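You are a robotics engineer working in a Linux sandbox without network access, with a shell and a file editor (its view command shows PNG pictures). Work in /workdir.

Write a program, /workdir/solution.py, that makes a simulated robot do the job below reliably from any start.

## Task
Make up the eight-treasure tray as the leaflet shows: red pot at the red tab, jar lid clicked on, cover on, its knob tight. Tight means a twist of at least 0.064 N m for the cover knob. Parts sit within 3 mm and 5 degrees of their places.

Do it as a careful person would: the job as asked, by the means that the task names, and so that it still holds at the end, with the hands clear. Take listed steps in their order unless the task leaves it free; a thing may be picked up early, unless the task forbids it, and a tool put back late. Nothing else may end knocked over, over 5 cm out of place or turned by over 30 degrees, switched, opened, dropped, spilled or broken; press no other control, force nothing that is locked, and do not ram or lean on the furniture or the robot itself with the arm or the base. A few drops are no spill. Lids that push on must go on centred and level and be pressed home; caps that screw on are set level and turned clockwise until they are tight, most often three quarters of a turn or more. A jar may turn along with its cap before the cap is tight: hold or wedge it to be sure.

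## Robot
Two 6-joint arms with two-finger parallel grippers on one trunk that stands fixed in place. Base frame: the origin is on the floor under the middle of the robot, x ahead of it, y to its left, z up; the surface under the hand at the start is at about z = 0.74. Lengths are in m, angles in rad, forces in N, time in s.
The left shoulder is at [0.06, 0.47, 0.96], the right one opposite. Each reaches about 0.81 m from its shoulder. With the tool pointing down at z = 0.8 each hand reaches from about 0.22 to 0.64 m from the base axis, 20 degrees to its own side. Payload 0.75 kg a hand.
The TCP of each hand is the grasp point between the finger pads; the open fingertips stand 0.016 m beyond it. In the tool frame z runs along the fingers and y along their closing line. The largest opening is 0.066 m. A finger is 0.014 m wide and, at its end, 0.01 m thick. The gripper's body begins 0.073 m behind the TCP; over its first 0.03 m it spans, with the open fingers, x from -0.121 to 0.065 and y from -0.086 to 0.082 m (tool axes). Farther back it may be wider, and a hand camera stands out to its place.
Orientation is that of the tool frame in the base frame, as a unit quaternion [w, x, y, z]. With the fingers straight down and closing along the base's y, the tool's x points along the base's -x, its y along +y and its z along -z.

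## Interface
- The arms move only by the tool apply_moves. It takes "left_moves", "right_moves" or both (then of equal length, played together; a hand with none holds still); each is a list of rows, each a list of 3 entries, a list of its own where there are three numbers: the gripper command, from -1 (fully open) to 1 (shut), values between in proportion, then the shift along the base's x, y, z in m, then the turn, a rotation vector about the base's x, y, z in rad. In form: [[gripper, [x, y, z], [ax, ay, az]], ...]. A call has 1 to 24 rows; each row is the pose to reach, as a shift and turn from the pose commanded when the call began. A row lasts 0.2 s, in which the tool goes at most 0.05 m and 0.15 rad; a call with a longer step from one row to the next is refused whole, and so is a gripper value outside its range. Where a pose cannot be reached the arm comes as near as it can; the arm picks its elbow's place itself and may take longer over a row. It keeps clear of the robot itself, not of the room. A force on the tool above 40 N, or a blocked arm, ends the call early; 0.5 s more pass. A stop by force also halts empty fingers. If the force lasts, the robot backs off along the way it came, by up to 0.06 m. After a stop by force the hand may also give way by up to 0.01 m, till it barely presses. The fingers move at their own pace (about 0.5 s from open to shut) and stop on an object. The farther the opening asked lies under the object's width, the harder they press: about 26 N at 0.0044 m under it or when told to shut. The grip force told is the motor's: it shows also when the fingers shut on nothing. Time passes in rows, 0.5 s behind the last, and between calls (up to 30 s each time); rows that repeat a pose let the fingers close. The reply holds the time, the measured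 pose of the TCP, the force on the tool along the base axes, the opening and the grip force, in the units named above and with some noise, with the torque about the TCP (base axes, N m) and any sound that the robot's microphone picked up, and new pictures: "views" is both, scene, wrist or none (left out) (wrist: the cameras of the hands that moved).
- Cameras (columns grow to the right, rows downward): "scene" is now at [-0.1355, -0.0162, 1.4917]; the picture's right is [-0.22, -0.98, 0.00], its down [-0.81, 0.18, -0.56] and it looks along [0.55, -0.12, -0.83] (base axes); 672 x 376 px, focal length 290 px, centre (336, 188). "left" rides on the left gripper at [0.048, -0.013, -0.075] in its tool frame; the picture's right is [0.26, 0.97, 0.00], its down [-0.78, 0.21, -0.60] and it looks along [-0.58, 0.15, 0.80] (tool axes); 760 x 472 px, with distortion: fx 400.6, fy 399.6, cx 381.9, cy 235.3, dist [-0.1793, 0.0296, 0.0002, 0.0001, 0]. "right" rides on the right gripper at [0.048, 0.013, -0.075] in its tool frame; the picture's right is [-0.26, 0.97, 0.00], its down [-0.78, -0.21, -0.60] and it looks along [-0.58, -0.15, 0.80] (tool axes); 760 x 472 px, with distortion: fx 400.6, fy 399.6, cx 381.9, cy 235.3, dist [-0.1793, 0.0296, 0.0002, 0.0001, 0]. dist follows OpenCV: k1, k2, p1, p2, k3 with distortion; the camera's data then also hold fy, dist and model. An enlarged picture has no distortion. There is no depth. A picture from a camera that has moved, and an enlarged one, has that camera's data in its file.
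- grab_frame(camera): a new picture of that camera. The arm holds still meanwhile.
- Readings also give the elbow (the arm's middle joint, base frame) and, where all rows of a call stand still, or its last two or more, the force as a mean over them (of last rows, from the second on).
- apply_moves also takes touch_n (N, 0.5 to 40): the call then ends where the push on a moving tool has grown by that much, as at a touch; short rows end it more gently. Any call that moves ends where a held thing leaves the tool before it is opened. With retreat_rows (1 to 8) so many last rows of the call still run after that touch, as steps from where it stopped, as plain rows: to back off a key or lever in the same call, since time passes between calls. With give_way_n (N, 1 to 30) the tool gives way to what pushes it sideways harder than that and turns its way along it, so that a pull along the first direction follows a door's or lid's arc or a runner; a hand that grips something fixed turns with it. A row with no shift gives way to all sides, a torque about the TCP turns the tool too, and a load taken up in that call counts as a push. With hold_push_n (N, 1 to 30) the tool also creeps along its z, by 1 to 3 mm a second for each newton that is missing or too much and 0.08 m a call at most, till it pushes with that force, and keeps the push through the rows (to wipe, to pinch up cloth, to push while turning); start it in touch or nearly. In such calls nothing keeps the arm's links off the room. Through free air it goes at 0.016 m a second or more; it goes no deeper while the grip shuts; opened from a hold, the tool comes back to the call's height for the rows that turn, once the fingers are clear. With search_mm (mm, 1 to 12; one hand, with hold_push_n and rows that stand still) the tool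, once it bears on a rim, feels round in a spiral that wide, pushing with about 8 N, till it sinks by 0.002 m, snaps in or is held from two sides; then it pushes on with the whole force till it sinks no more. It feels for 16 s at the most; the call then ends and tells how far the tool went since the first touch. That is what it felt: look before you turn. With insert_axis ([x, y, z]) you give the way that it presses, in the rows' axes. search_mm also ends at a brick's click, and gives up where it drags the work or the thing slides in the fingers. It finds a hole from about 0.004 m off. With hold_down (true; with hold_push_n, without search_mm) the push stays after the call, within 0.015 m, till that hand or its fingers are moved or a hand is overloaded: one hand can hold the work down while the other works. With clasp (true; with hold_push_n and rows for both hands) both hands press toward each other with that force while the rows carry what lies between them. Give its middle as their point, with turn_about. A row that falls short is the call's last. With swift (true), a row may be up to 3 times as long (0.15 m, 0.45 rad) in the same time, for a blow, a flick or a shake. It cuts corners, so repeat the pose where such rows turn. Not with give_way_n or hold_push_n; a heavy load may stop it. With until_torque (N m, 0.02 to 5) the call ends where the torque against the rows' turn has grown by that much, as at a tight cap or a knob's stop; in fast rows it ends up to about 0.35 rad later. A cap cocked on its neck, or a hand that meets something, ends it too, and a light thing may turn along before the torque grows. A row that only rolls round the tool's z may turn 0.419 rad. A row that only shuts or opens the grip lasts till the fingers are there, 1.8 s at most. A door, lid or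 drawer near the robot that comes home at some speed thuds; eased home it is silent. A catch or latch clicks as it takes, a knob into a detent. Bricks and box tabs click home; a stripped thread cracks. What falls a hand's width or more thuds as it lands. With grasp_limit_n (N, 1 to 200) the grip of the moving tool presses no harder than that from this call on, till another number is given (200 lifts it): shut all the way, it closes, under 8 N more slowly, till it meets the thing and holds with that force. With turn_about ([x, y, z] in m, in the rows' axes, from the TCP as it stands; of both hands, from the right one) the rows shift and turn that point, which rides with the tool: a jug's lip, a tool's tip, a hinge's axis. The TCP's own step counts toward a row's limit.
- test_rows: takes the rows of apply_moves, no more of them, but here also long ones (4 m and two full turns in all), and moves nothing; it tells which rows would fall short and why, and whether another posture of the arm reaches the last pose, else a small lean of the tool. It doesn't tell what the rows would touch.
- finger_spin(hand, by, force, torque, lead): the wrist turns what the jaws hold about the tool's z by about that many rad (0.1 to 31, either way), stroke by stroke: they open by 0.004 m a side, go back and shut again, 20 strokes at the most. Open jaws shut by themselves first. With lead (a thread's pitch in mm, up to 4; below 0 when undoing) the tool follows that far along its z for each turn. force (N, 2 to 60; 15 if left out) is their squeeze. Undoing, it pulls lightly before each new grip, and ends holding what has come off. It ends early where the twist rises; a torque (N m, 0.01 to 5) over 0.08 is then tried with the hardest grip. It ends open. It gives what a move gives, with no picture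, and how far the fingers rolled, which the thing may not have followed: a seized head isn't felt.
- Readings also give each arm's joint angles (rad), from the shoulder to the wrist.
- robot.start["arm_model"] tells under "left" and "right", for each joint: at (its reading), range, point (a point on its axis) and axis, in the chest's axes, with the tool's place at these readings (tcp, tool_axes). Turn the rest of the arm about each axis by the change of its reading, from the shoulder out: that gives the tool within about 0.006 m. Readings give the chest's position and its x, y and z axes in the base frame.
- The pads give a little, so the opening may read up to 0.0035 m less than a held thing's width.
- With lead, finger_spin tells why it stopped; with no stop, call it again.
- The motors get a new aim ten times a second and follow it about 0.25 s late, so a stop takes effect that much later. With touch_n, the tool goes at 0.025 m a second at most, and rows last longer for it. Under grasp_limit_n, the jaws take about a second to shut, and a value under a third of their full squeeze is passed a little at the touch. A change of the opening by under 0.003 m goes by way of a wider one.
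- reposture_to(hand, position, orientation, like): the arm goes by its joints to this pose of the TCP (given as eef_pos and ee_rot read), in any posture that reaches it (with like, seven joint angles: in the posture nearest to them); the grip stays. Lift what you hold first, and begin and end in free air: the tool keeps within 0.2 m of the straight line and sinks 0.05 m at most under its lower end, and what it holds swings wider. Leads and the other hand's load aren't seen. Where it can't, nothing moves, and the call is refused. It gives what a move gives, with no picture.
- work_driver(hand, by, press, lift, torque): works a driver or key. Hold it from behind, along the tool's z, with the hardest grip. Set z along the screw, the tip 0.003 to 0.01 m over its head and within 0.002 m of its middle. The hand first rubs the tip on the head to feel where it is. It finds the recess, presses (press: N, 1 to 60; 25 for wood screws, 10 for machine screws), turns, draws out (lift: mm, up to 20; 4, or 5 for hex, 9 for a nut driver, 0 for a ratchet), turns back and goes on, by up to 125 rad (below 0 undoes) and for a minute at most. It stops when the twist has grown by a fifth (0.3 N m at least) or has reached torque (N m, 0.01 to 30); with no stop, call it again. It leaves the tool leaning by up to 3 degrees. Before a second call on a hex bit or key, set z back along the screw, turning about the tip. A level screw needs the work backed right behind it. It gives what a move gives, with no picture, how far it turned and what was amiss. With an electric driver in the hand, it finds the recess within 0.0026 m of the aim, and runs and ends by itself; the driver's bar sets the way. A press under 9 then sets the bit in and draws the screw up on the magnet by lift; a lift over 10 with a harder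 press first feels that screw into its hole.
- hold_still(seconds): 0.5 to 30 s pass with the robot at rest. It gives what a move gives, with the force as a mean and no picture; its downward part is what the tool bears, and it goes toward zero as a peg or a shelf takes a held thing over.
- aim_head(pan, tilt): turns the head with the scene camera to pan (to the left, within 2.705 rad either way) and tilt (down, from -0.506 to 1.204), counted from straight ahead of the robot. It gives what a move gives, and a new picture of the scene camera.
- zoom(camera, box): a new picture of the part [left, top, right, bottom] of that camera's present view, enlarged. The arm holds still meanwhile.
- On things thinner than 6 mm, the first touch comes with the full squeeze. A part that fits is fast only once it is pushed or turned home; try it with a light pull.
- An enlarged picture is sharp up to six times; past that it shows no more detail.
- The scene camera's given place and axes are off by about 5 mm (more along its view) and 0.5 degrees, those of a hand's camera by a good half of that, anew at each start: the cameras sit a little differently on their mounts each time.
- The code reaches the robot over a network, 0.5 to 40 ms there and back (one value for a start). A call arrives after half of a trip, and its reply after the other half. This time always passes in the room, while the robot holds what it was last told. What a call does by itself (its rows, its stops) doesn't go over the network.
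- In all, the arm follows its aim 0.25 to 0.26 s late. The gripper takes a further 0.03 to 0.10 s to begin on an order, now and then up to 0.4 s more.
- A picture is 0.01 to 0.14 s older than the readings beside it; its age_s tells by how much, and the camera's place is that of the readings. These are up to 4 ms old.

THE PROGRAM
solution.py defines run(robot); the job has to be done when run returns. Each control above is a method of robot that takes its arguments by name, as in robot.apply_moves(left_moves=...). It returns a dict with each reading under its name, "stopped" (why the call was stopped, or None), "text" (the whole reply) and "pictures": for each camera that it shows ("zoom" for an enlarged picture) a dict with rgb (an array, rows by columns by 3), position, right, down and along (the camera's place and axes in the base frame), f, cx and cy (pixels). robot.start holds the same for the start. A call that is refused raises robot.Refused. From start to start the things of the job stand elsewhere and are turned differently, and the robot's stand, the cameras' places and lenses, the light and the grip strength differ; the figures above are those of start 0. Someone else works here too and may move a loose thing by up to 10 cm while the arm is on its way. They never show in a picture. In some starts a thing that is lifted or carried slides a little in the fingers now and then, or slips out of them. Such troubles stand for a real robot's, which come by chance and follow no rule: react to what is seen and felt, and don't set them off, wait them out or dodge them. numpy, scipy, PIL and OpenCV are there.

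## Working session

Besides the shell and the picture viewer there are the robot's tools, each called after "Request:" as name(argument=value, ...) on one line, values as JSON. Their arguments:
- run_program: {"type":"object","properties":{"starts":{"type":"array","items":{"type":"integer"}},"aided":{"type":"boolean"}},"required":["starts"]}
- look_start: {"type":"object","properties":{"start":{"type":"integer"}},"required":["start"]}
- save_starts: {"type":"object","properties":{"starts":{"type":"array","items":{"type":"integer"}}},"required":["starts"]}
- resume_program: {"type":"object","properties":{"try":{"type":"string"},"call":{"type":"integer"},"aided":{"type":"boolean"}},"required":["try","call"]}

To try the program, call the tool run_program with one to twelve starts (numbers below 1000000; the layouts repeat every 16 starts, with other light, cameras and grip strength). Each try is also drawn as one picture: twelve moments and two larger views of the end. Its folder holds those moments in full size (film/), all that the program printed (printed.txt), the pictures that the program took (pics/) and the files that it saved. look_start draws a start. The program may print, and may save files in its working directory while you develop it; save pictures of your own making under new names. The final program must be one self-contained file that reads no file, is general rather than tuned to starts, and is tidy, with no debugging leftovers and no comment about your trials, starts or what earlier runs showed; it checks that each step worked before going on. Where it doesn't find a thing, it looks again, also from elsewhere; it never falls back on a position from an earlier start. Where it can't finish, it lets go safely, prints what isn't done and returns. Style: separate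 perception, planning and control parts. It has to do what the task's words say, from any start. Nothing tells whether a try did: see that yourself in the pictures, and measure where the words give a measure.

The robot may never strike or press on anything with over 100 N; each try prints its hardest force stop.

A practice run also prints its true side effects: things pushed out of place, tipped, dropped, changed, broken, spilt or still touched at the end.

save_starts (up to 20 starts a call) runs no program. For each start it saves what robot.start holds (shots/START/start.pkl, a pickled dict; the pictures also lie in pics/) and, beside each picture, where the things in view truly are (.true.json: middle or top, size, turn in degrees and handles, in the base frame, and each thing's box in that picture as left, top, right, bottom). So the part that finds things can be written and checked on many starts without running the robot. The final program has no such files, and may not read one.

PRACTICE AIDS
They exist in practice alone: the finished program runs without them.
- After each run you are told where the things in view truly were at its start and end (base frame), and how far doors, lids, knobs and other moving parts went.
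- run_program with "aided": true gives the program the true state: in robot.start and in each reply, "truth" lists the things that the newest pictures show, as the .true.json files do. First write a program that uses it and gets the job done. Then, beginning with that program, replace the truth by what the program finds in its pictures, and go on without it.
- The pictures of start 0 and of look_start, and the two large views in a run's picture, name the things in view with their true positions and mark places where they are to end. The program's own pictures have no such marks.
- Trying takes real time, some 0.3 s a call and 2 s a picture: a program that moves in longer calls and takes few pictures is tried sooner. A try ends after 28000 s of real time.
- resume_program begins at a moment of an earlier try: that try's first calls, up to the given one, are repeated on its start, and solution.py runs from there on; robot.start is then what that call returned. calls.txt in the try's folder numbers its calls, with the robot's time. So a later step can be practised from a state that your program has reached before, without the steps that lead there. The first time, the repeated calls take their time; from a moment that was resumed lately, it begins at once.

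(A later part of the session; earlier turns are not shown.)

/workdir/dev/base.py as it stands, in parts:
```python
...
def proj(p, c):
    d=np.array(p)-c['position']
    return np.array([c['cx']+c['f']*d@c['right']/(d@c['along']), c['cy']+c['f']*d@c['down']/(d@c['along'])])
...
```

View /workdir/tmp/a.png

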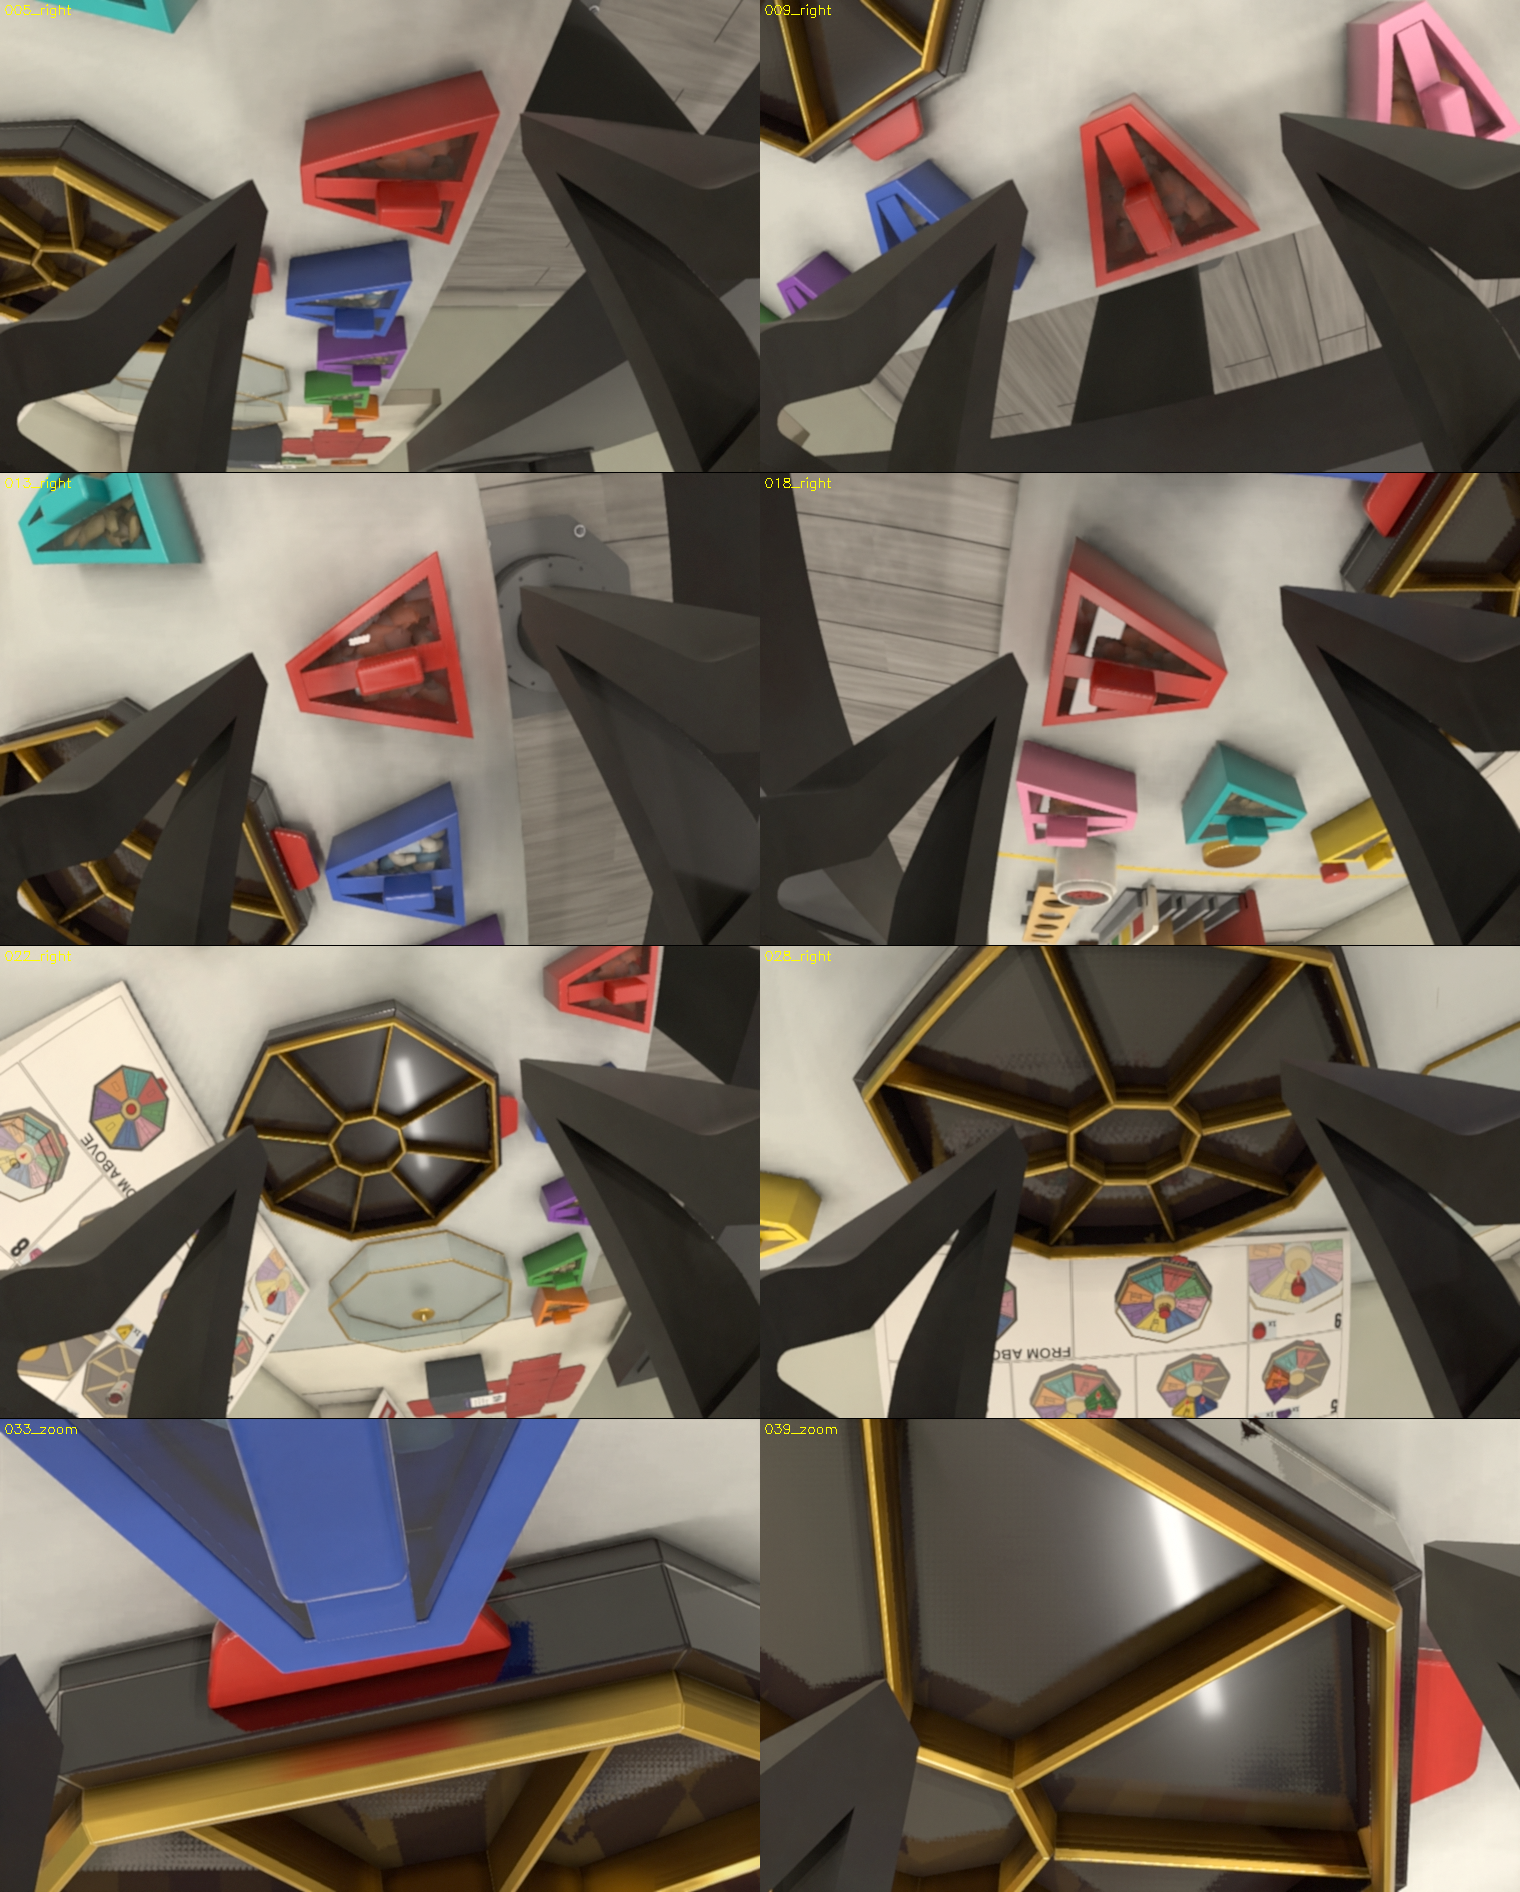

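View /workdir/tmp/b.png

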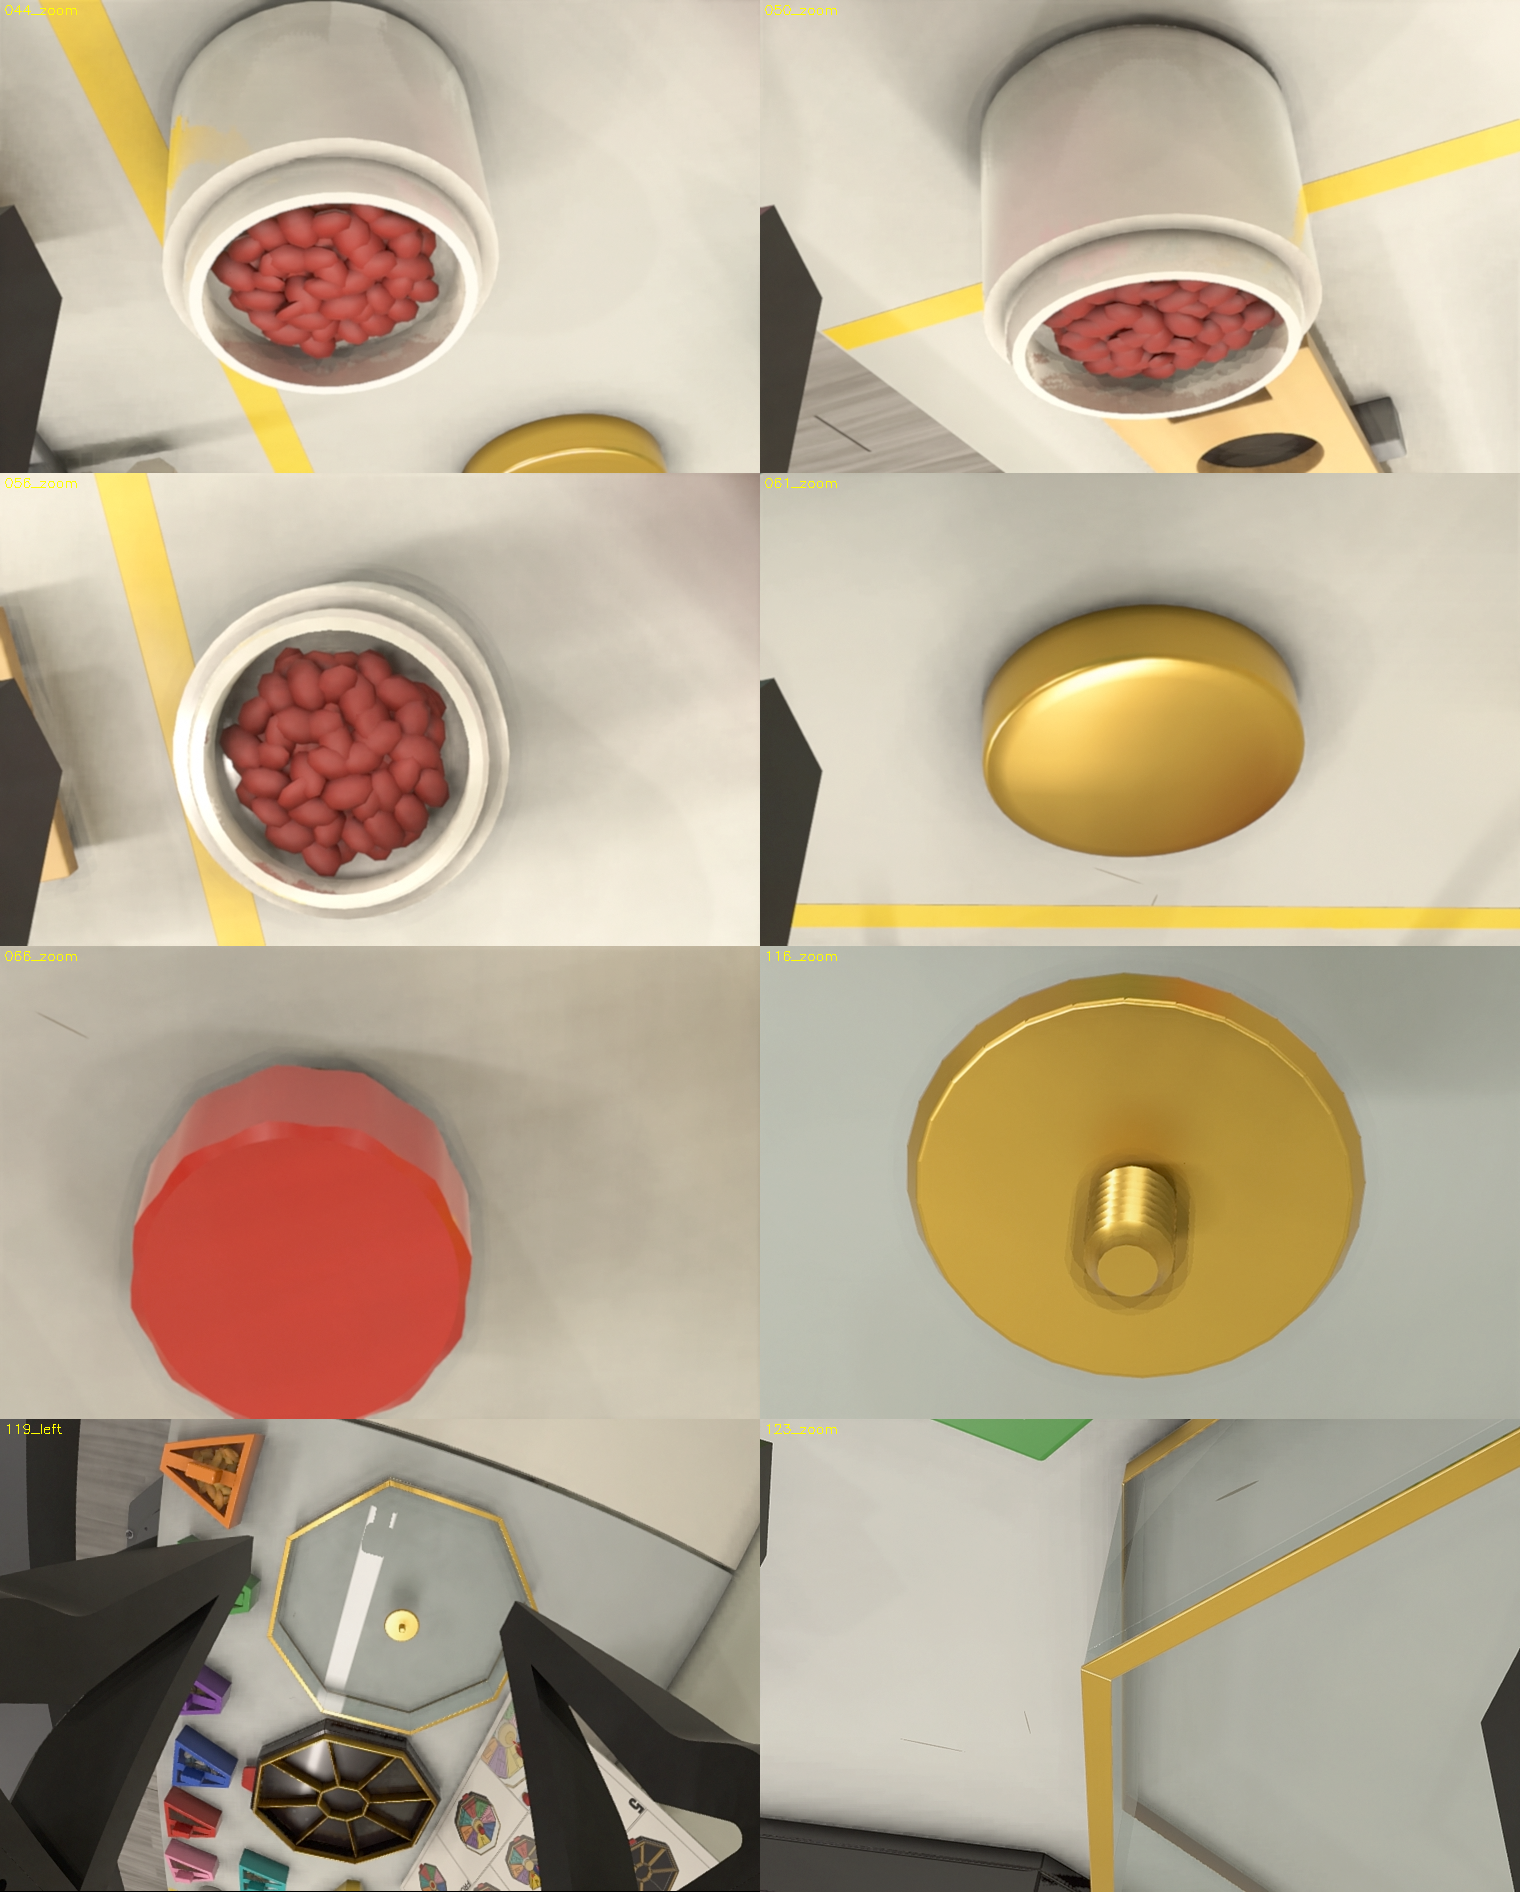

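```bash
mkdir -p /workdir/src; cd /workdir; cat > src/00_head.py <<'EOF'
"""Makes up the eight-treasure tray: jar, lid, eight pots, cover and knob, in the leaflet's order.

Parts of this file: geometry, models of the things, perception, planning, control and the job itself.
Poses are 4 x 4 matrices in the base frame; lengths are in m and angles in rad.
"""
import itertools

import cv2
import numpy as np
from scipy.spatial import ConvexHull
from scipy.spatial.transform import Rotation

DEG = np.pi / 180
UP = np.array([0.0, 0.0, 1.0])


class Trouble(Exception):
    """A step cannot be done."""


# ======================================================================================================
# Geometry
# ======================================================================================================

def rot_x(angle):
    c, s = np.cos(angle), np.sin(angle)
    return np.array([[1, 0, 0], [0, c, -s], [0, s, c]])


def rot_y(angle):
    c, s = np.cos(angle), np.sin(angle)
    return np.array([[c, 0, s], [0, 1, 0], [-s, 0, c]])


def rot_z(angle):
    c, s = np.cos(angle), np.sin(angle)
    return np.array([[c, -s, 0], [s, c, 0], [0, 0, 1]])


def rot_of(vector):
    return cv2.Rodrigues(np.asarray(vector, float))[0]


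def vector_of(rotation):
    return Rotation.from_matrix(rotation).as_rotvec()


def pose_of(place=(0, 0, 0), rotation=None):
    pose = np.eye(4)
    pose[:3, 3] = place
    if rotation is not None:
        pose[:3, :3] = rotation
    return pose


def inverse(pose):
    return pose_of(-pose[:3, :3].T @ pose[:3, 3], pose[:3, :3].T)


def carry(pose, points):
    """Points of a pose's own frame, in the frame that the pose is given in."""
    return np.asarray(points) @ pose[:3, :3].T + pose[:3, 3]


def shifted(pose, shift):
    return pose_of(pose[:3, 3] + shift, pose[:3, :3])


def raised(pose, height):
    return shifted(pose, height * UP)


def twisted(pose, twist, pivot):
    """A pose after a shift (twist[:3]) and a turn about a pivot (twist[3:]), both along the base axes."""
    turn = rot_of(twist[3:])
    return pose_of(pivot + twist[:3] + turn @ (pose[:3, 3] - pivot), turn @ pose[:3, :3])


def twist_between(start, end):
    return np.r_[end[:3, 3] - start[:3, 3], vector_of(end[:3, :3] @ start[:3, :3].T)]


def yaw_of(pose):
    return np.arctan2(pose[1, 0] - pose[0, 1], pose[0, 0] + pose[1, 1])


def tilt_of(pose):
    return np.arccos(np.clip(pose[2, 2], -1, 1))


def wrapped(angle, period=2 * np.pi):
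    return (angle + period / 2) % period - period / 2


def unit(vectors):
    return vectors / np.maximum(np.linalg.norm(vectors, axis=-1, keepdims=True), 1e-12)


def length(vector):
    return float(np.linalg.norm(vector))

EOF
cat > src/10_shapes.py <<'EOF'

# ======================================================================================================
# Models: convex solids, with the edges by which they show in a picture
# ======================================================================================================

def along_edge(start, end, spacing):
    count = max(1, int(length(end - start) / spacing))
    return start + np.outer((np.arange(count) + 0.5) / count, end - start)


class Solid:
    """A convex body. With a paint, its outline is looked for; without one it only hides what is behind it."""

    def __init__(self, corners, paint=None, shows=None, spacing=0.0025):
        self.corners = np.asarray(corners, float)
        self.paint = paint
        hull = ConvexHull(self.corners)
        self.planes = hull.equations[np.unique(hull.equations.round(6) + 0.0, axis=0, return_index=True)[1]]
        self.centre = (self.corners.min(axis=0) + self.corners.max(axis=0)) / 2
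        self.radius = np.linalg.norm(self.corners - self.centre, axis=1).max()
        rows = []
        for face, neighbours in enumerate(hull.neighbors if paint else []):
            for other in neighbours[neighbours > face]:
                normals = hull.equations[[face, other], :3]
                start, end = self.corners[np.intersect1d(hull.simplices[face], hull.simplices[other])]
                if normals[0] @ normals[1] < 0.99999 and (shows is None or shows(start, end)):
                    rows += [[point, unit(end - start), *normals] for point in along_edge(start, end, spacing)]
        self.edges = np.array(rows).reshape(-1, 4, 3)

    def outline(self, eye):
        """Point, direction and inward direction of the edges that bound the solid as seen from an eye."""
        facing = np.einsum("nkj,nj->nk", self.edges[:, 2:], eye - self.edges[:, 0])
        edges = self.edges[facing[:, 0] * facing[:, 1] < 0]
        return np.stack([edges[:, 0], edges[:, 1], -unit(edges[:, 2] + edges[:, 3])], axis=1)

    def cuts(self, starts, ends, margin=0.0):
        """Which of the straight lines from starts to ends pass through the solid, grown by a margin."""
        ends = np.broadcast_to(ends, starts.shape)
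        run = ends - starts
        share = np.clip(np.einsum("nj,nj->n", self.centre - starts, run) / np.einsum("nj,nj->n", run, run), 0, 1)
        near = np.linalg.norm(starts + share[:, None] * run - self.centre, axis=1) < self.radius + abs(margin)
        if near.any():
            height = starts[near] @ self.planes[:, :3].T + self.planes[:, 3] - margin
            slope = run[near] @ self.planes[:, :3].T
            slope[np.abs(slope) < 1e-12] = 1e-12
            crossing = -height / slope
            enter = np.where(slope < 0, crossing, 0).max(axis=1)
            leave = np.where(slope > 0, crossing, 1).min(axis=1)
            near[near] = np.maximum(enter, 0) < np.minimum(leave, 1)
        return near

    def distance(self, points):
        """How far points lie outside the solid, at the least; below 0 inside."""
        return (points @ self.planes[:, :3].T + self.planes[:, 3]).max(axis=1)


class Border:
    """The border of a level face that is lighter than what lies next to it.

    The corners run counterclockwise round the face as seen from above. With `fold`, the face ends at a wall that
    goes down, and the border counts only where that wall is in sight.
    """

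    def __init__(self, corners, paint, fold=False, closed=True, spacing=0.0025):
        corners = np.asarray(corners, float)
        pairs = zip(corners, np.roll(corners, -1, axis=0) if closed else corners[1:])
        self.edges = np.array([[point, unit(end - start), np.cross(UP, unit(end - start))]
                               for start, end in pairs for point in along_edge(start, end, spacing)])
        self.paint, self.fold = paint, fold

    def outline(self, eye):
        sight = unit(eye - self.edges[:, 0])
        shown = sight[:, 2] > 0.12
        if self.fold:
            shown &= np.einsum("nj,nj->n", sight, self.edges[:, 2]) < -0.15
        return self.edges[shown]


class Shape:
    def __init__(self, solids, borders=(), clear=False):
        self.solids, self.borders, self.clear = list(solids), list(borders), clear
        self.corners = np.vstack([solid.corners for solid in self.solids])
        self.middle = (self.corners.min(axis=0) + self.corners.max(axis=0)) / 2
        self.radius = np.linalg.norm(self.corners - self.middle, axis=1).max()


def ring(radius, z, count=40):
    angles = np.arange(count) * 2 * np.pi / count
    return np.stack([radius * np.cos(angles), radius * np.sin(angles), np.full(count, z)], axis=1)


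def octagon(apothem, z):
    return ring(apothem / np.cos(np.pi / 8), z, 8) @ rot_z(np.pi / 8).T


def turned_body(profile, count=40):
    return np.vstack([ring(radius, z, count) for radius, z in profile])


def box(xs, ys, zs):
    return np.array(list(itertools.product(xs, ys, zs)), float)


def octagon_walls(section, paint):
    """The eight sides of an octagonal ring with a convex section of (apothem, z) corners."""
    side = np.array([[a, sign * a * np.tan(np.pi / 8), z] for a, z in section for sign in (-1, 1)])
    return [Solid(side @ rot_z(k * np.pi / 4).T, paint, lambda a, b: length(a - b) > 0.02, 0.004) for k in range(8)]

EOF
cat > src/20_vision.py <<'EOF'

# ======================================================================================================
# Perception: pictures, edges and the fit of models to them
# ======================================================================================================

# paint: hue and its tolerance (degrees), least saturation, most saturation
PAINTS = {
    "red": (1, 12, 0.42, 2), "teal": (176, 16, 0.3, 2), "orange": (23, 9, 0.5, 2), "purple": (277, 18, 0.3, 2),
    "yellow": (48, 9, 0.5, 2), "blue": (224, 16, 0.3, 2), "pink": (336, 14, 0.2, 0.7), "green": (125, 24, 0.3, 2),
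    "gold": (43, 13, 0.35, 2),
}


def ramp(values, low, high):
    return np.clip((values - low) / (high - low), 0, 1)


def white_of(rgb):
    """The colour of the light, from the picture's light and nearly grey parts."""
    pixels = rgb[::3, ::3].reshape(-1, 3).astype(np.float32) + 1
    pixels = pixels[pixels.max(axis=1) < 250]
    white = np.ones(3, np.float32)
    for spread in (0.4, 0.2, 0.1):
        balanced = pixels / white
        level = balanced.mean(axis=1)
        grey = np.ptp(balanced, axis=1) < spread * level
        if grey.sum() < 200:
            break
        grey &= level >= 0.7 * np.percentile(level[grey], 90)
        white = np.median(pixels[grey], axis=0)
    return np.maximum(white, 30)


class Body:
    """Something whose pose is sought. `doubt` holds how far the pose may be off (3 shifts and 3 turns along the
    base axes, about the pivot); None means that it is known."""

    def __init__(self, pose, shape=None, doubt=None, pivot=None):
        self.pose, self.shape, self.doubt, self.pivot = pose, shape, doubt, pivot
        self.spread = None


class View:
    """A picture with its lens; `camera` is the Body of the camera that took it."""

    def __init__(self, picture, camera, white=None):
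        self.camera = camera
        self.focal = np.array([picture["f"], picture.get("fy", picture["f"])])
        self.centre = np.array([picture["cx"], picture["cy"]]) - 0.5
        self.dist = picture.get("dist")
        self.white = white_of(picture["rgb"]) if white is None else white
        self.image = cv2.GaussianBlur(picture["rgb"].astype(np.float32) / self.white.astype(np.float32), (0, 0), 0.7)
        self.size = np.array(self.image.shape[1::-1])
        self.hsv = cv2.cvtColor(self.image, cv2.COLOR_RGB2HSV)
        self.maps = {}

    @property
    def eye(self):
        return self.camera.pose[:3, 3]

    def project(self, points):
        """Pixels of points; those that the lens cannot show come out far outside the picture."""
        local = (np.asarray(points) - self.eye) @ self.camera.pose[:3, :3]
        plane = local[..., :2] / np.maximum(local[..., 2:], 1e-4)
        if self.dist is not None:
            k1, k2, p1, p2, k3 = self.dist
            x, y = plane[..., 0], plane[..., 1]
            r2 = np.minimum(x * x + y * y, 2.5)
            gain = 1 + r2 * (k1 + r2 * (k2 + r2 * k3))
            plane = np.stack([x * gain + 2 * p1 * x * y + p2 * (r2 + 2 * x * x),
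                              y * gain + 2 * p2 * x * y + p1 * (r2 + 2 * y * y)], axis=-1)
        return plane * self.focal + self.centre

    def ray(self, pixel):
        plane = (np.asarray(pixel, float) - self.centre) / self.focal
        if self.dist is not None:
            plane = cv2.undistortPoints(plane.reshape(1, 1, 2), np.eye(3), np.asarray(self.dist, float)).ravel()
        return self.camera.pose[:3, :3] @ unit(np.r_[plane, 1.0])

    def on_level(self, pixel, z):
        ray = self.ray(pixel)
        return self.eye + ray * (z - self.eye[2]) / min(ray[2], -1e-3)

    def holds(self, pixels, margin=0.0):
        return np.all((pixels >= margin) & (pixels <= self.size - 1 - margin), axis=-1)

    def paint_map(self, paint):
        """How well each pixel matches a paint, from 0 to 1."""
        if paint not in self.maps:
            hue, saturation, value = cv2.split(self.hsv)
            if paint == "black":
                match = ramp(value, 0.62, 0.42) * ramp(saturation * value, 0.2, 0.1)
            elif paint == "white":
                match = ramp(value, 0.45, 0.7) * ramp(saturation, 0.32, 0.18)
            else:
                middle, tolerance, low, high = PAINTS[paint]
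                match = (ramp(np.abs(wrapped(hue - middle, 360)), 1.5 * tolerance, 0.75 * tolerance)
                         * ramp(saturation, low - 0.1, low + 0.1) * ramp(saturation, high + 0.08, high - 0.08)
                         * ramp(value, 0.14, 0.3))
            self.maps[paint] = match.astype(np.float32)
        return self.maps[paint]


def sampled(image, pixels):
    pixels = pixels.astype(np.float32)
    return cv2.remap(image, pixels[..., 0], pixels[..., 1], cv2.INTER_LINEAR, borderMode=cv2.BORDER_REPLICATE)


class Sighting:
    """The edges of one body that should show in one view, and the places where the picture has such edges."""

    def __init__(self, view, body, others):
        self.view, self.body = view, body
        eye = carry(inverse(body.pose), view.eye)
        parts = [part for part in body.shape.solids + body.shape.borders if part.paint]
        outlines = [part.outline(eye) for part in parts]
        edges = np.concatenate(outlines)
        paints = np.concatenate([[part.paint] * len(outline) for part, outline in zip(parts, outlines)])
        lighter = np.concatenate([np.full(len(outline), isinstance(part, Border))
                                  for part, outline in zip(parts, outlines)])
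        shown = view.holds(view.project(carry(body.pose, edges[:, 0])), 4)
        shown &= np.abs(np.einsum("nj,nj->n", edges[:, 1], unit(eye - edges[:, 0]))) < 0.97
        self.edges, self.paints, self.lighter = edges[shown], paints[shown], lighter[shown]
        if len(self.edges):
            shown = ~self.hidden(eye, others)
            self.edges, self.paints, self.lighter = self.edges[shown], self.paints[shown], self.lighter[shown]
        self.pixels, self.normals = self.in_picture()
        self.offsets = self.strengths = None

    def hidden(self, eye, others):
        """Which edges are hidden, or have the same paint of the same body behind them."""
        points = self.edges[:, 0]
        sight = unit(points - eye)
        across = unit(np.cross(self.edges[:, 1], sight))
        beside = points - 0.0008 * across * np.sign(np.einsum("nj,nj->n", across, self.edges[:, 2]))[:, None]
        hidden = np.zeros(len(points), bool)
        for solid in self.body.shape.solids:
            hidden |= solid.cuts(points, eye, -0.0002)
            alike = (self.paints == solid.paint) & ~self.lighter
            if alike.any():
                hidden[alike] |= solid.cuts(beside[alike] + 0.3 * sight[alike], eye, -0.0001)
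        for other in others:
            if other is not self.body and not other.shape.clear:
                into = inverse(other.pose) @ self.body.pose
                starts, end = carry(into, points - 0.002 * sight), carry(into, eye)
                for solid in other.shape.solids:
                    hidden |= solid.cuts(starts, end, 0.0005)
        return hidden

    def in_picture(self):
        """The edges' pixels and their outward normals in the picture."""
        point, direction, inward = self.edges.transpose(1, 0, 2)
        pixels, ahead, inside = self.view.project(
            carry(self.body.pose, np.stack([point, point + 1e-4 * direction, point + 1e-4 * inward])))
        normals = unit((ahead - pixels)[:, ::-1] * [1, -1])
        return pixels, normals * np.where(np.einsum("nj,nj->n", normals, inside - pixels) > 0, -1, 1)[:, None]

    def contrast(self, shifts, reach):
        """For each shift of the whole outline in the picture: how much better its inside matches than its outside."""
        total = np.zeros(len(shifts))
        for paint in set(self.paints):
            chosen = np.flatnonzero(self.paints == paint)
            chosen, count = chosen[::1 + len(chosen) // 200], len(chosen)
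            pixels, step = self.pixels[chosen] + shifts[:, None], reach * self.normals[chosen]
            match, value = self.view.paint_map(paint), self.view.hsv[..., 2]
            inside, outside = sampled(match, pixels - step), sampled(match, pixels + step)
            lighter = inside * np.clip(4 * (sampled(value, pixels - step) - sampled(value, pixels + step)), -1, 1)
            total += count * np.where(self.lighter[chosen], 0.6 * lighter, inside - outside).mean(axis=1)
        return total

    def search(self, reach):
        """Finds, across each edge and within a reach in pixels, the three best matching steps in the picture."""
        steps = np.arange(-reach - 2.5, reach + 2.75, 0.5)
        line = self.pixels[:, None] + steps[None, :, None] * self.normals[:, None]
        sideways = self.normals[:, None, ::-1] * [1, -1]
        colours = sum(sampled(self.view.image, line + k * sideways) for k in (-1.2, 0, 1.2)) / 3
        match = np.zeros(line.shape[:2], np.float32)
        for paint in set(self.paints):
            match[self.paints == paint] = sampled(self.view.paint_map(paint), line[self.paints == paint])
        change = colours[:, 2:-6] - colours[:, 6:-2]
        slope = np.linalg.norm(colours[:, 3:-5] - colours[:, 5:-3], axis=2)
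        inside, outside = np.maximum(match[:, :-8], match[:, 1:-7]), match[:, 8:]
        size = np.linalg.norm(change, axis=2)
        quality = inside * np.where(self.lighter[:, None], ramp(change.max(axis=2), 0.015, 0.08)
                                    * (change.max(axis=2) > -change.min(axis=2)),
                                    ramp(size, 0.03, 0.16) * ramp(outside, 0.9, 0.4))
        left, middle, right = slope[:, :-2], slope[:, 1:-1], slope[:, 2:]
        quality = quality[:, 1:-1] * ((middle >= left) & (middle > right))
        quality *= ramp(middle / ((middle * (quality > 0.3)).max(axis=1, keepdims=True) + 1e-9), 0.15, 0.5)
        places = steps[5:-5] + 0.25 * np.clip((left - right) / np.minimum(left - 2 * middle + right, -1e-9), -1, 1)
        best = np.argsort(-quality, axis=1)[:, :3]
        self.offsets, self.strengths = np.take_along_axis(places, best, 1), np.take_along_axis(quality, best, 1)

    def misses(self, scale):
        """Each edge's distance in pixels to the step that suits it best, and the weight which that step gets."""
        points = carry(self.body.pose, self.edges[:, 0])
        moved = np.einsum("nj,nj->n", self.view.project(points) - self.pixels, self.normals)
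        misses = self.offsets - moved[:, None]
        weights = self.strengths / (1 + (misses / scale) ** 2) ** 2
        best = weights.argmax(axis=1)[:, None]
        return np.take_along_axis(misses, best, 1)[:, 0], np.take_along_axis(weights, best, 1)[:, 0]

    def gradients(self):
        """The edges' points, and how their pixels move along the normals when the points move."""
        points = carry(self.body.pose, self.edges[:, 0])
        moved = self.view.project(points + 1e-5 * np.eye(3)[:, None]) - self.view.project(points)
        return points, np.einsum("knj,nj->nk", moved, self.normals) / 1e-5

    def found(self):
        """How many of the edges have a step right where they should be."""
        misses, weights = self.misses(2.0)
        return int(np.sum((np.abs(misses) < 1.3) & (weights > 0.15)))


class Fit:
    """Moves bodies and cameras, as far as their doubt allows, until the bodies' edges lie on the pictures' edges."""

    PIXEL_NOISE = 1.5

    def __init__(self, views, sought, others=()):
        self.views, self.sought = list(views), list(sought)
        self.others = self.sought + [body for body in others if body not in self.sought]
        cameras = {id(view.camera): view.camera for view in self.views}.values()
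        self.free = [body for body in (*cameras, *self.sought) if body.doubt is not None]
        self.origins = [body.pose for body in self.free]
        self.pivots = [self.pivot_of(body) for body in self.free]
        self.twists = np.zeros((len(self.free), 6))
        self.sightings = []

    @staticmethod
    def pivot_of(body):
        return body.pose[:3, 3] if body.pivot is None else body.pivot

    def sight(self):
        self.sightings = [Sighting(view, body, self.others) for view in self.views for body in self.sought]
        self.sightings = [sighting for sighting in self.sightings if len(sighting.edges) >= 4]

    def solve(self, equations):
        """One Gauss-Newton step on (sighting, misses, weights) triples."""
        size = 6 * len(self.free)
        if not size:
            return
        prior = np.concatenate([1 / np.square(body.doubt) for body in self.free])
        normal, pull = np.diag(prior), -prior * self.twists.ravel()
        for sighting, misses, weights in equations:
            points, gradients = sighting.gradients()
            jacobian = np.zeros((len(points), size))
            for body, sign in ((sighting.body, 1), (sighting.view.camera, -1)):
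                if body in self.free:
                    k = self.free.index(body)
                    arms = points - self.pivots[k] - self.twists[k, :3]
                    jacobian[:, 6 * k:6 * k + 6] = sign * np.hstack([gradients, np.cross(arms, gradients)])
            weighted = jacobian.T * weights / self.PIXEL_NOISE ** 2
            normal += weighted @ jacobian
            pull += weighted @ misses
        covariance = np.linalg.inv(normal)
        self.twists += (covariance @ pull).reshape(-1, 6)
        for k, body in enumerate(self.free):
            body.pose = twisted(self.origins[k], self.twists[k], self.pivots[k])
            body.spread = np.sqrt(np.diag(covariance)[6 * k:6 * k + 6])

    def slide(self, groups, reach):
        """Coarse start: for each (view, bodies) group, finds the shift in the picture, of up to `reach` pixels, that
        suits the bodies' outlines best, and moves what is free by that much."""
        self.sight()
        equations = []
        for view, bodies in groups:
            sightings = [s for s in self.sightings if s.view is view and s.body in bodies]
            best = np.zeros(2)
            for span, step in ((reach, max(2.0, reach / 16)), (4.0, 1.0)):
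                shifts = best + np.mgrid[-span:span + 0.1:step, -span:span + 0.1:step].reshape(2, -1).T
                scores = sum(sighting.contrast(shifts, 1.5 + step / 2) for sighting in sightings)
                best = shifts[np.argmax(scores - 1e-3 * np.linalg.norm(shifts, axis=1))]
            equations += [(s, s.normals @ best, np.full(len(s.edges), 0.2)) for s in sightings]
        self.solve(equations)
        return self

    def refine(self, reaches=(9, 5, 3)):
        for reach in reaches:
            self.sight()
            for sighting in self.sightings:
                sighting.search(reach)
            for scale in (0.9, 0.6, 0.45, 0.35):
                self.solve([(s, *s.misses(scale * reach)) for s in self.sightings])
        return self

    def support(self, body, view=None):
        """How many of a body's edges were found, and which share of those that should show."""
        sightings = [s for s in self.sightings if s.body is body and view in (None, s.view)]
        found = sum(sighting.found() for sighting in sightings)
        return found, found / max(1, sum(len(sighting.edges) for sighting in sightings))

EOF
cat > dev/geo.py <<'EOF'
import json,glob,pickle,sys
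for f in ('00_head','10_shapes','20_vision'): exec(open(f'/workdir/src/{f}.py').read())
np.set_printoptions(precision=2,suppress=True,linewidth=200)
def load(path):
    p=json.load(open(path+'.json')); p['rgb']=cv2.imread(path+'.png')[...,::-1].copy(); return p
def campose(p):
    R=np.array([p['right'],p['down'],p['along']]).T
    return pose_of(p['position'],Rotation.from_matrix(R).as_matrix())
def draw(view,fit,scale=2,crop=True):
    im=np.clip(view.image*170,0,255).astype(np.uint8)[...,::-1]
    im=cv2.resize(im,None,fx=scale,fy=scale,interpolation=cv2.INTER_CUBIC)
    allp=[]
    for s in fit.sightings:
        if s.view is not view: continue
        px,_=s.in_picture(); allp.append(px)
        ok=np.ones(len(px),bool)
        if s.offsets is not None:
            m,w=s.misses(2.0); ok=(abs(m)<1.3)&(w>0.15)
        for u,o in zip(px,ok):
            cv2.circle(im,tuple(np.round(((u+0.5)*scale-0.5)*16).astype(int)),20,(0,255,0) if o else (255,0,255),-1,cv2.LINE_AA,4)
    if crop and allp:
        a=np.vstack(allp)*scale; lo=np.maximum(a.min(0)-25,0).astype(int); hi=(a.max(0)+25).astype(int)
        im=im[lo[1]:hi[1],lo[0]:hi[0]]
    return im
def tile(ims,out,cols=2,w=760,h=480):
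    o=[]
    for im in ims:
        k=min(w/im.shape[1],h/im.shape[0]); im=cv2.resize(im,None,fx=k,fy=k,interpolation=cv2.INTER_AREA if k<1 else cv2.INTER_CUBIC)
        t=np.zeros((h,w,3),np.uint8); t[:im.shape[0],:im.shape[1]]=im[:h,:w]; o.append(t)
    while len(o)%cols: o.append(np.zeros_like(o[0]))
    cv2.imwrite(out,np.vstack([np.hstack(o[r:r+cols]) for r in range(0,len(o),cols)]))
def geofit(make,P,names,fit_factory,iters=3,prior=None):
    """alternate: refine poses, then joint GN on shape params using nearest outline samples"""
    pass
T8=np.tan(np.pi/8)
def wedge(x0,x1,w1,z):  # x0 narrow end (+x), x1 wide end
    w0=w1-(x0-x1)*T8
    return np.array([[x0,-w0,z],[x0,w0,z],[x1,w1,z],[x1,-w1,z]])
def pot(P,paint):
    l,w,h,rim,hx,hl,hw,ht=[P[k] for k in 'l w h rim hx hl hw ht'.split()]
    top=wedge(l/2,-l/2,w/2,h)
    inner=wedge(l/2-rim,-l/2+rim,w/2-rim*T8-rim/np.cos(np.pi/8),h)
    c=0.0008
    fin=np.vstack([box([hx-hl/2,hx+hl/2],[-hw/2,hw/2],[h,ht-c]),box([hx-hl/2+c,hx+hl/2-c],[-hw/2+c,hw/2-c],[ht])])
    cut=lambda a,b,s,t:[a+(b-a)*s,a+(b-a)*t]
    return Shape([Solid(np.vstack([top,top*[1,1,0]]),paint),Solid(fin,paint)],
        [Border(top,paint,fold=True),Border(cut(inner[2],inner[1],0.05,0.85),paint,closed=False),Border(cut(inner[0],inner[3],0.15,0.95),paint,closed=False),
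         Border(cut(inner[3],inner[2],0.05,0.38),paint,closed=False),Border(cut(inner[3],inner[2],0.62,0.95),paint,closed=False)])
POT=dict(l=0.075,w=0.085,h=0.032,rim=0.006,hx=-0.006,hl=0.026,hw=0.012,ht=0.0505)
EOF
cat > dev/g1.py <<'EOF'
exec(open('/workdir/dev/geo.py').read())
files=['runs/004_start0/pics/%03d_right'%i for i in (5,6,7,9)]+['runs/005_start0/pics/%03d_right'%i for i in (5,9,13,18)]
ims=[]
for f in files:
    p=load(f); cam=Body(campose(p),doubt=[.006]*3+[.06]*3); cam.pivot=cam.pose[:3,3]+0.09*cam.pose[:3,2]
    v=View(p,cam); b=Body(pose_of([0.316,-0.135,0.74],rot_z(2*DEG)),pot(POT,'red'))
    c0=cam.pose
    fit=Fit([v],[b]).slide([(v,[b])],48).refine((12,9,5,3))
    print(f,v.white,fit.support(b),fit.twists[0,:3]*1e3,fit.twists[0,3:]/DEG)
    ims.append(draw(v,fit,3))
tile(ims,'tmp/a.png',4,480,440)
EOF
python3 dev/g1.py
```

```text
runs/004_start0/pics/005_right [165. 156. 142.] (168, 0.9491525423728814) [-2.46  2.78 -1.94] [ 1.6  -1.27  2.1 ]
runs/004_start0/pics/006_right [164. 156. 138.] (212, 0.9422222222222222) [-5.78 -1.02 -1.11] [0.71 1.26 2.91]
runs/004_start0/pics/007_right [179. 171. 152.] (157, 0.7235023041474654) [-7.79 -0.94  1.09] [-0.27  0.6   2.22]
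runs/004_start0/pics/009_right [168. 162. 141.] (175, 0.8373205741626795) [-8.14  0.18  2.92] [0.74 1.33 3.13]
runs/005_start0/pics/005_right [177. 170. 153.] (207, 0.9764150943396226) [1.43 2.66 1.2 ] [ 1.55 -1.62  1.91]
runs/005_start0/pics/009_right [194. 187. 170.] (134, 0.7570621468926554) [-10.59  14.35   6.81] [-5.76 -5.03  2.21]
runs/005_start0/pics/013_right [193. 185. 168.] (177, 1.0) [-1.59  4.06 -2.19] [1.58 1.55 2.69]
runs/005_start0/pics/018_right [171. 164. 147.] (146, 0.6822429906542056) [-5.68  0.92 -1.66] [1.15 0.34 2.89]
```

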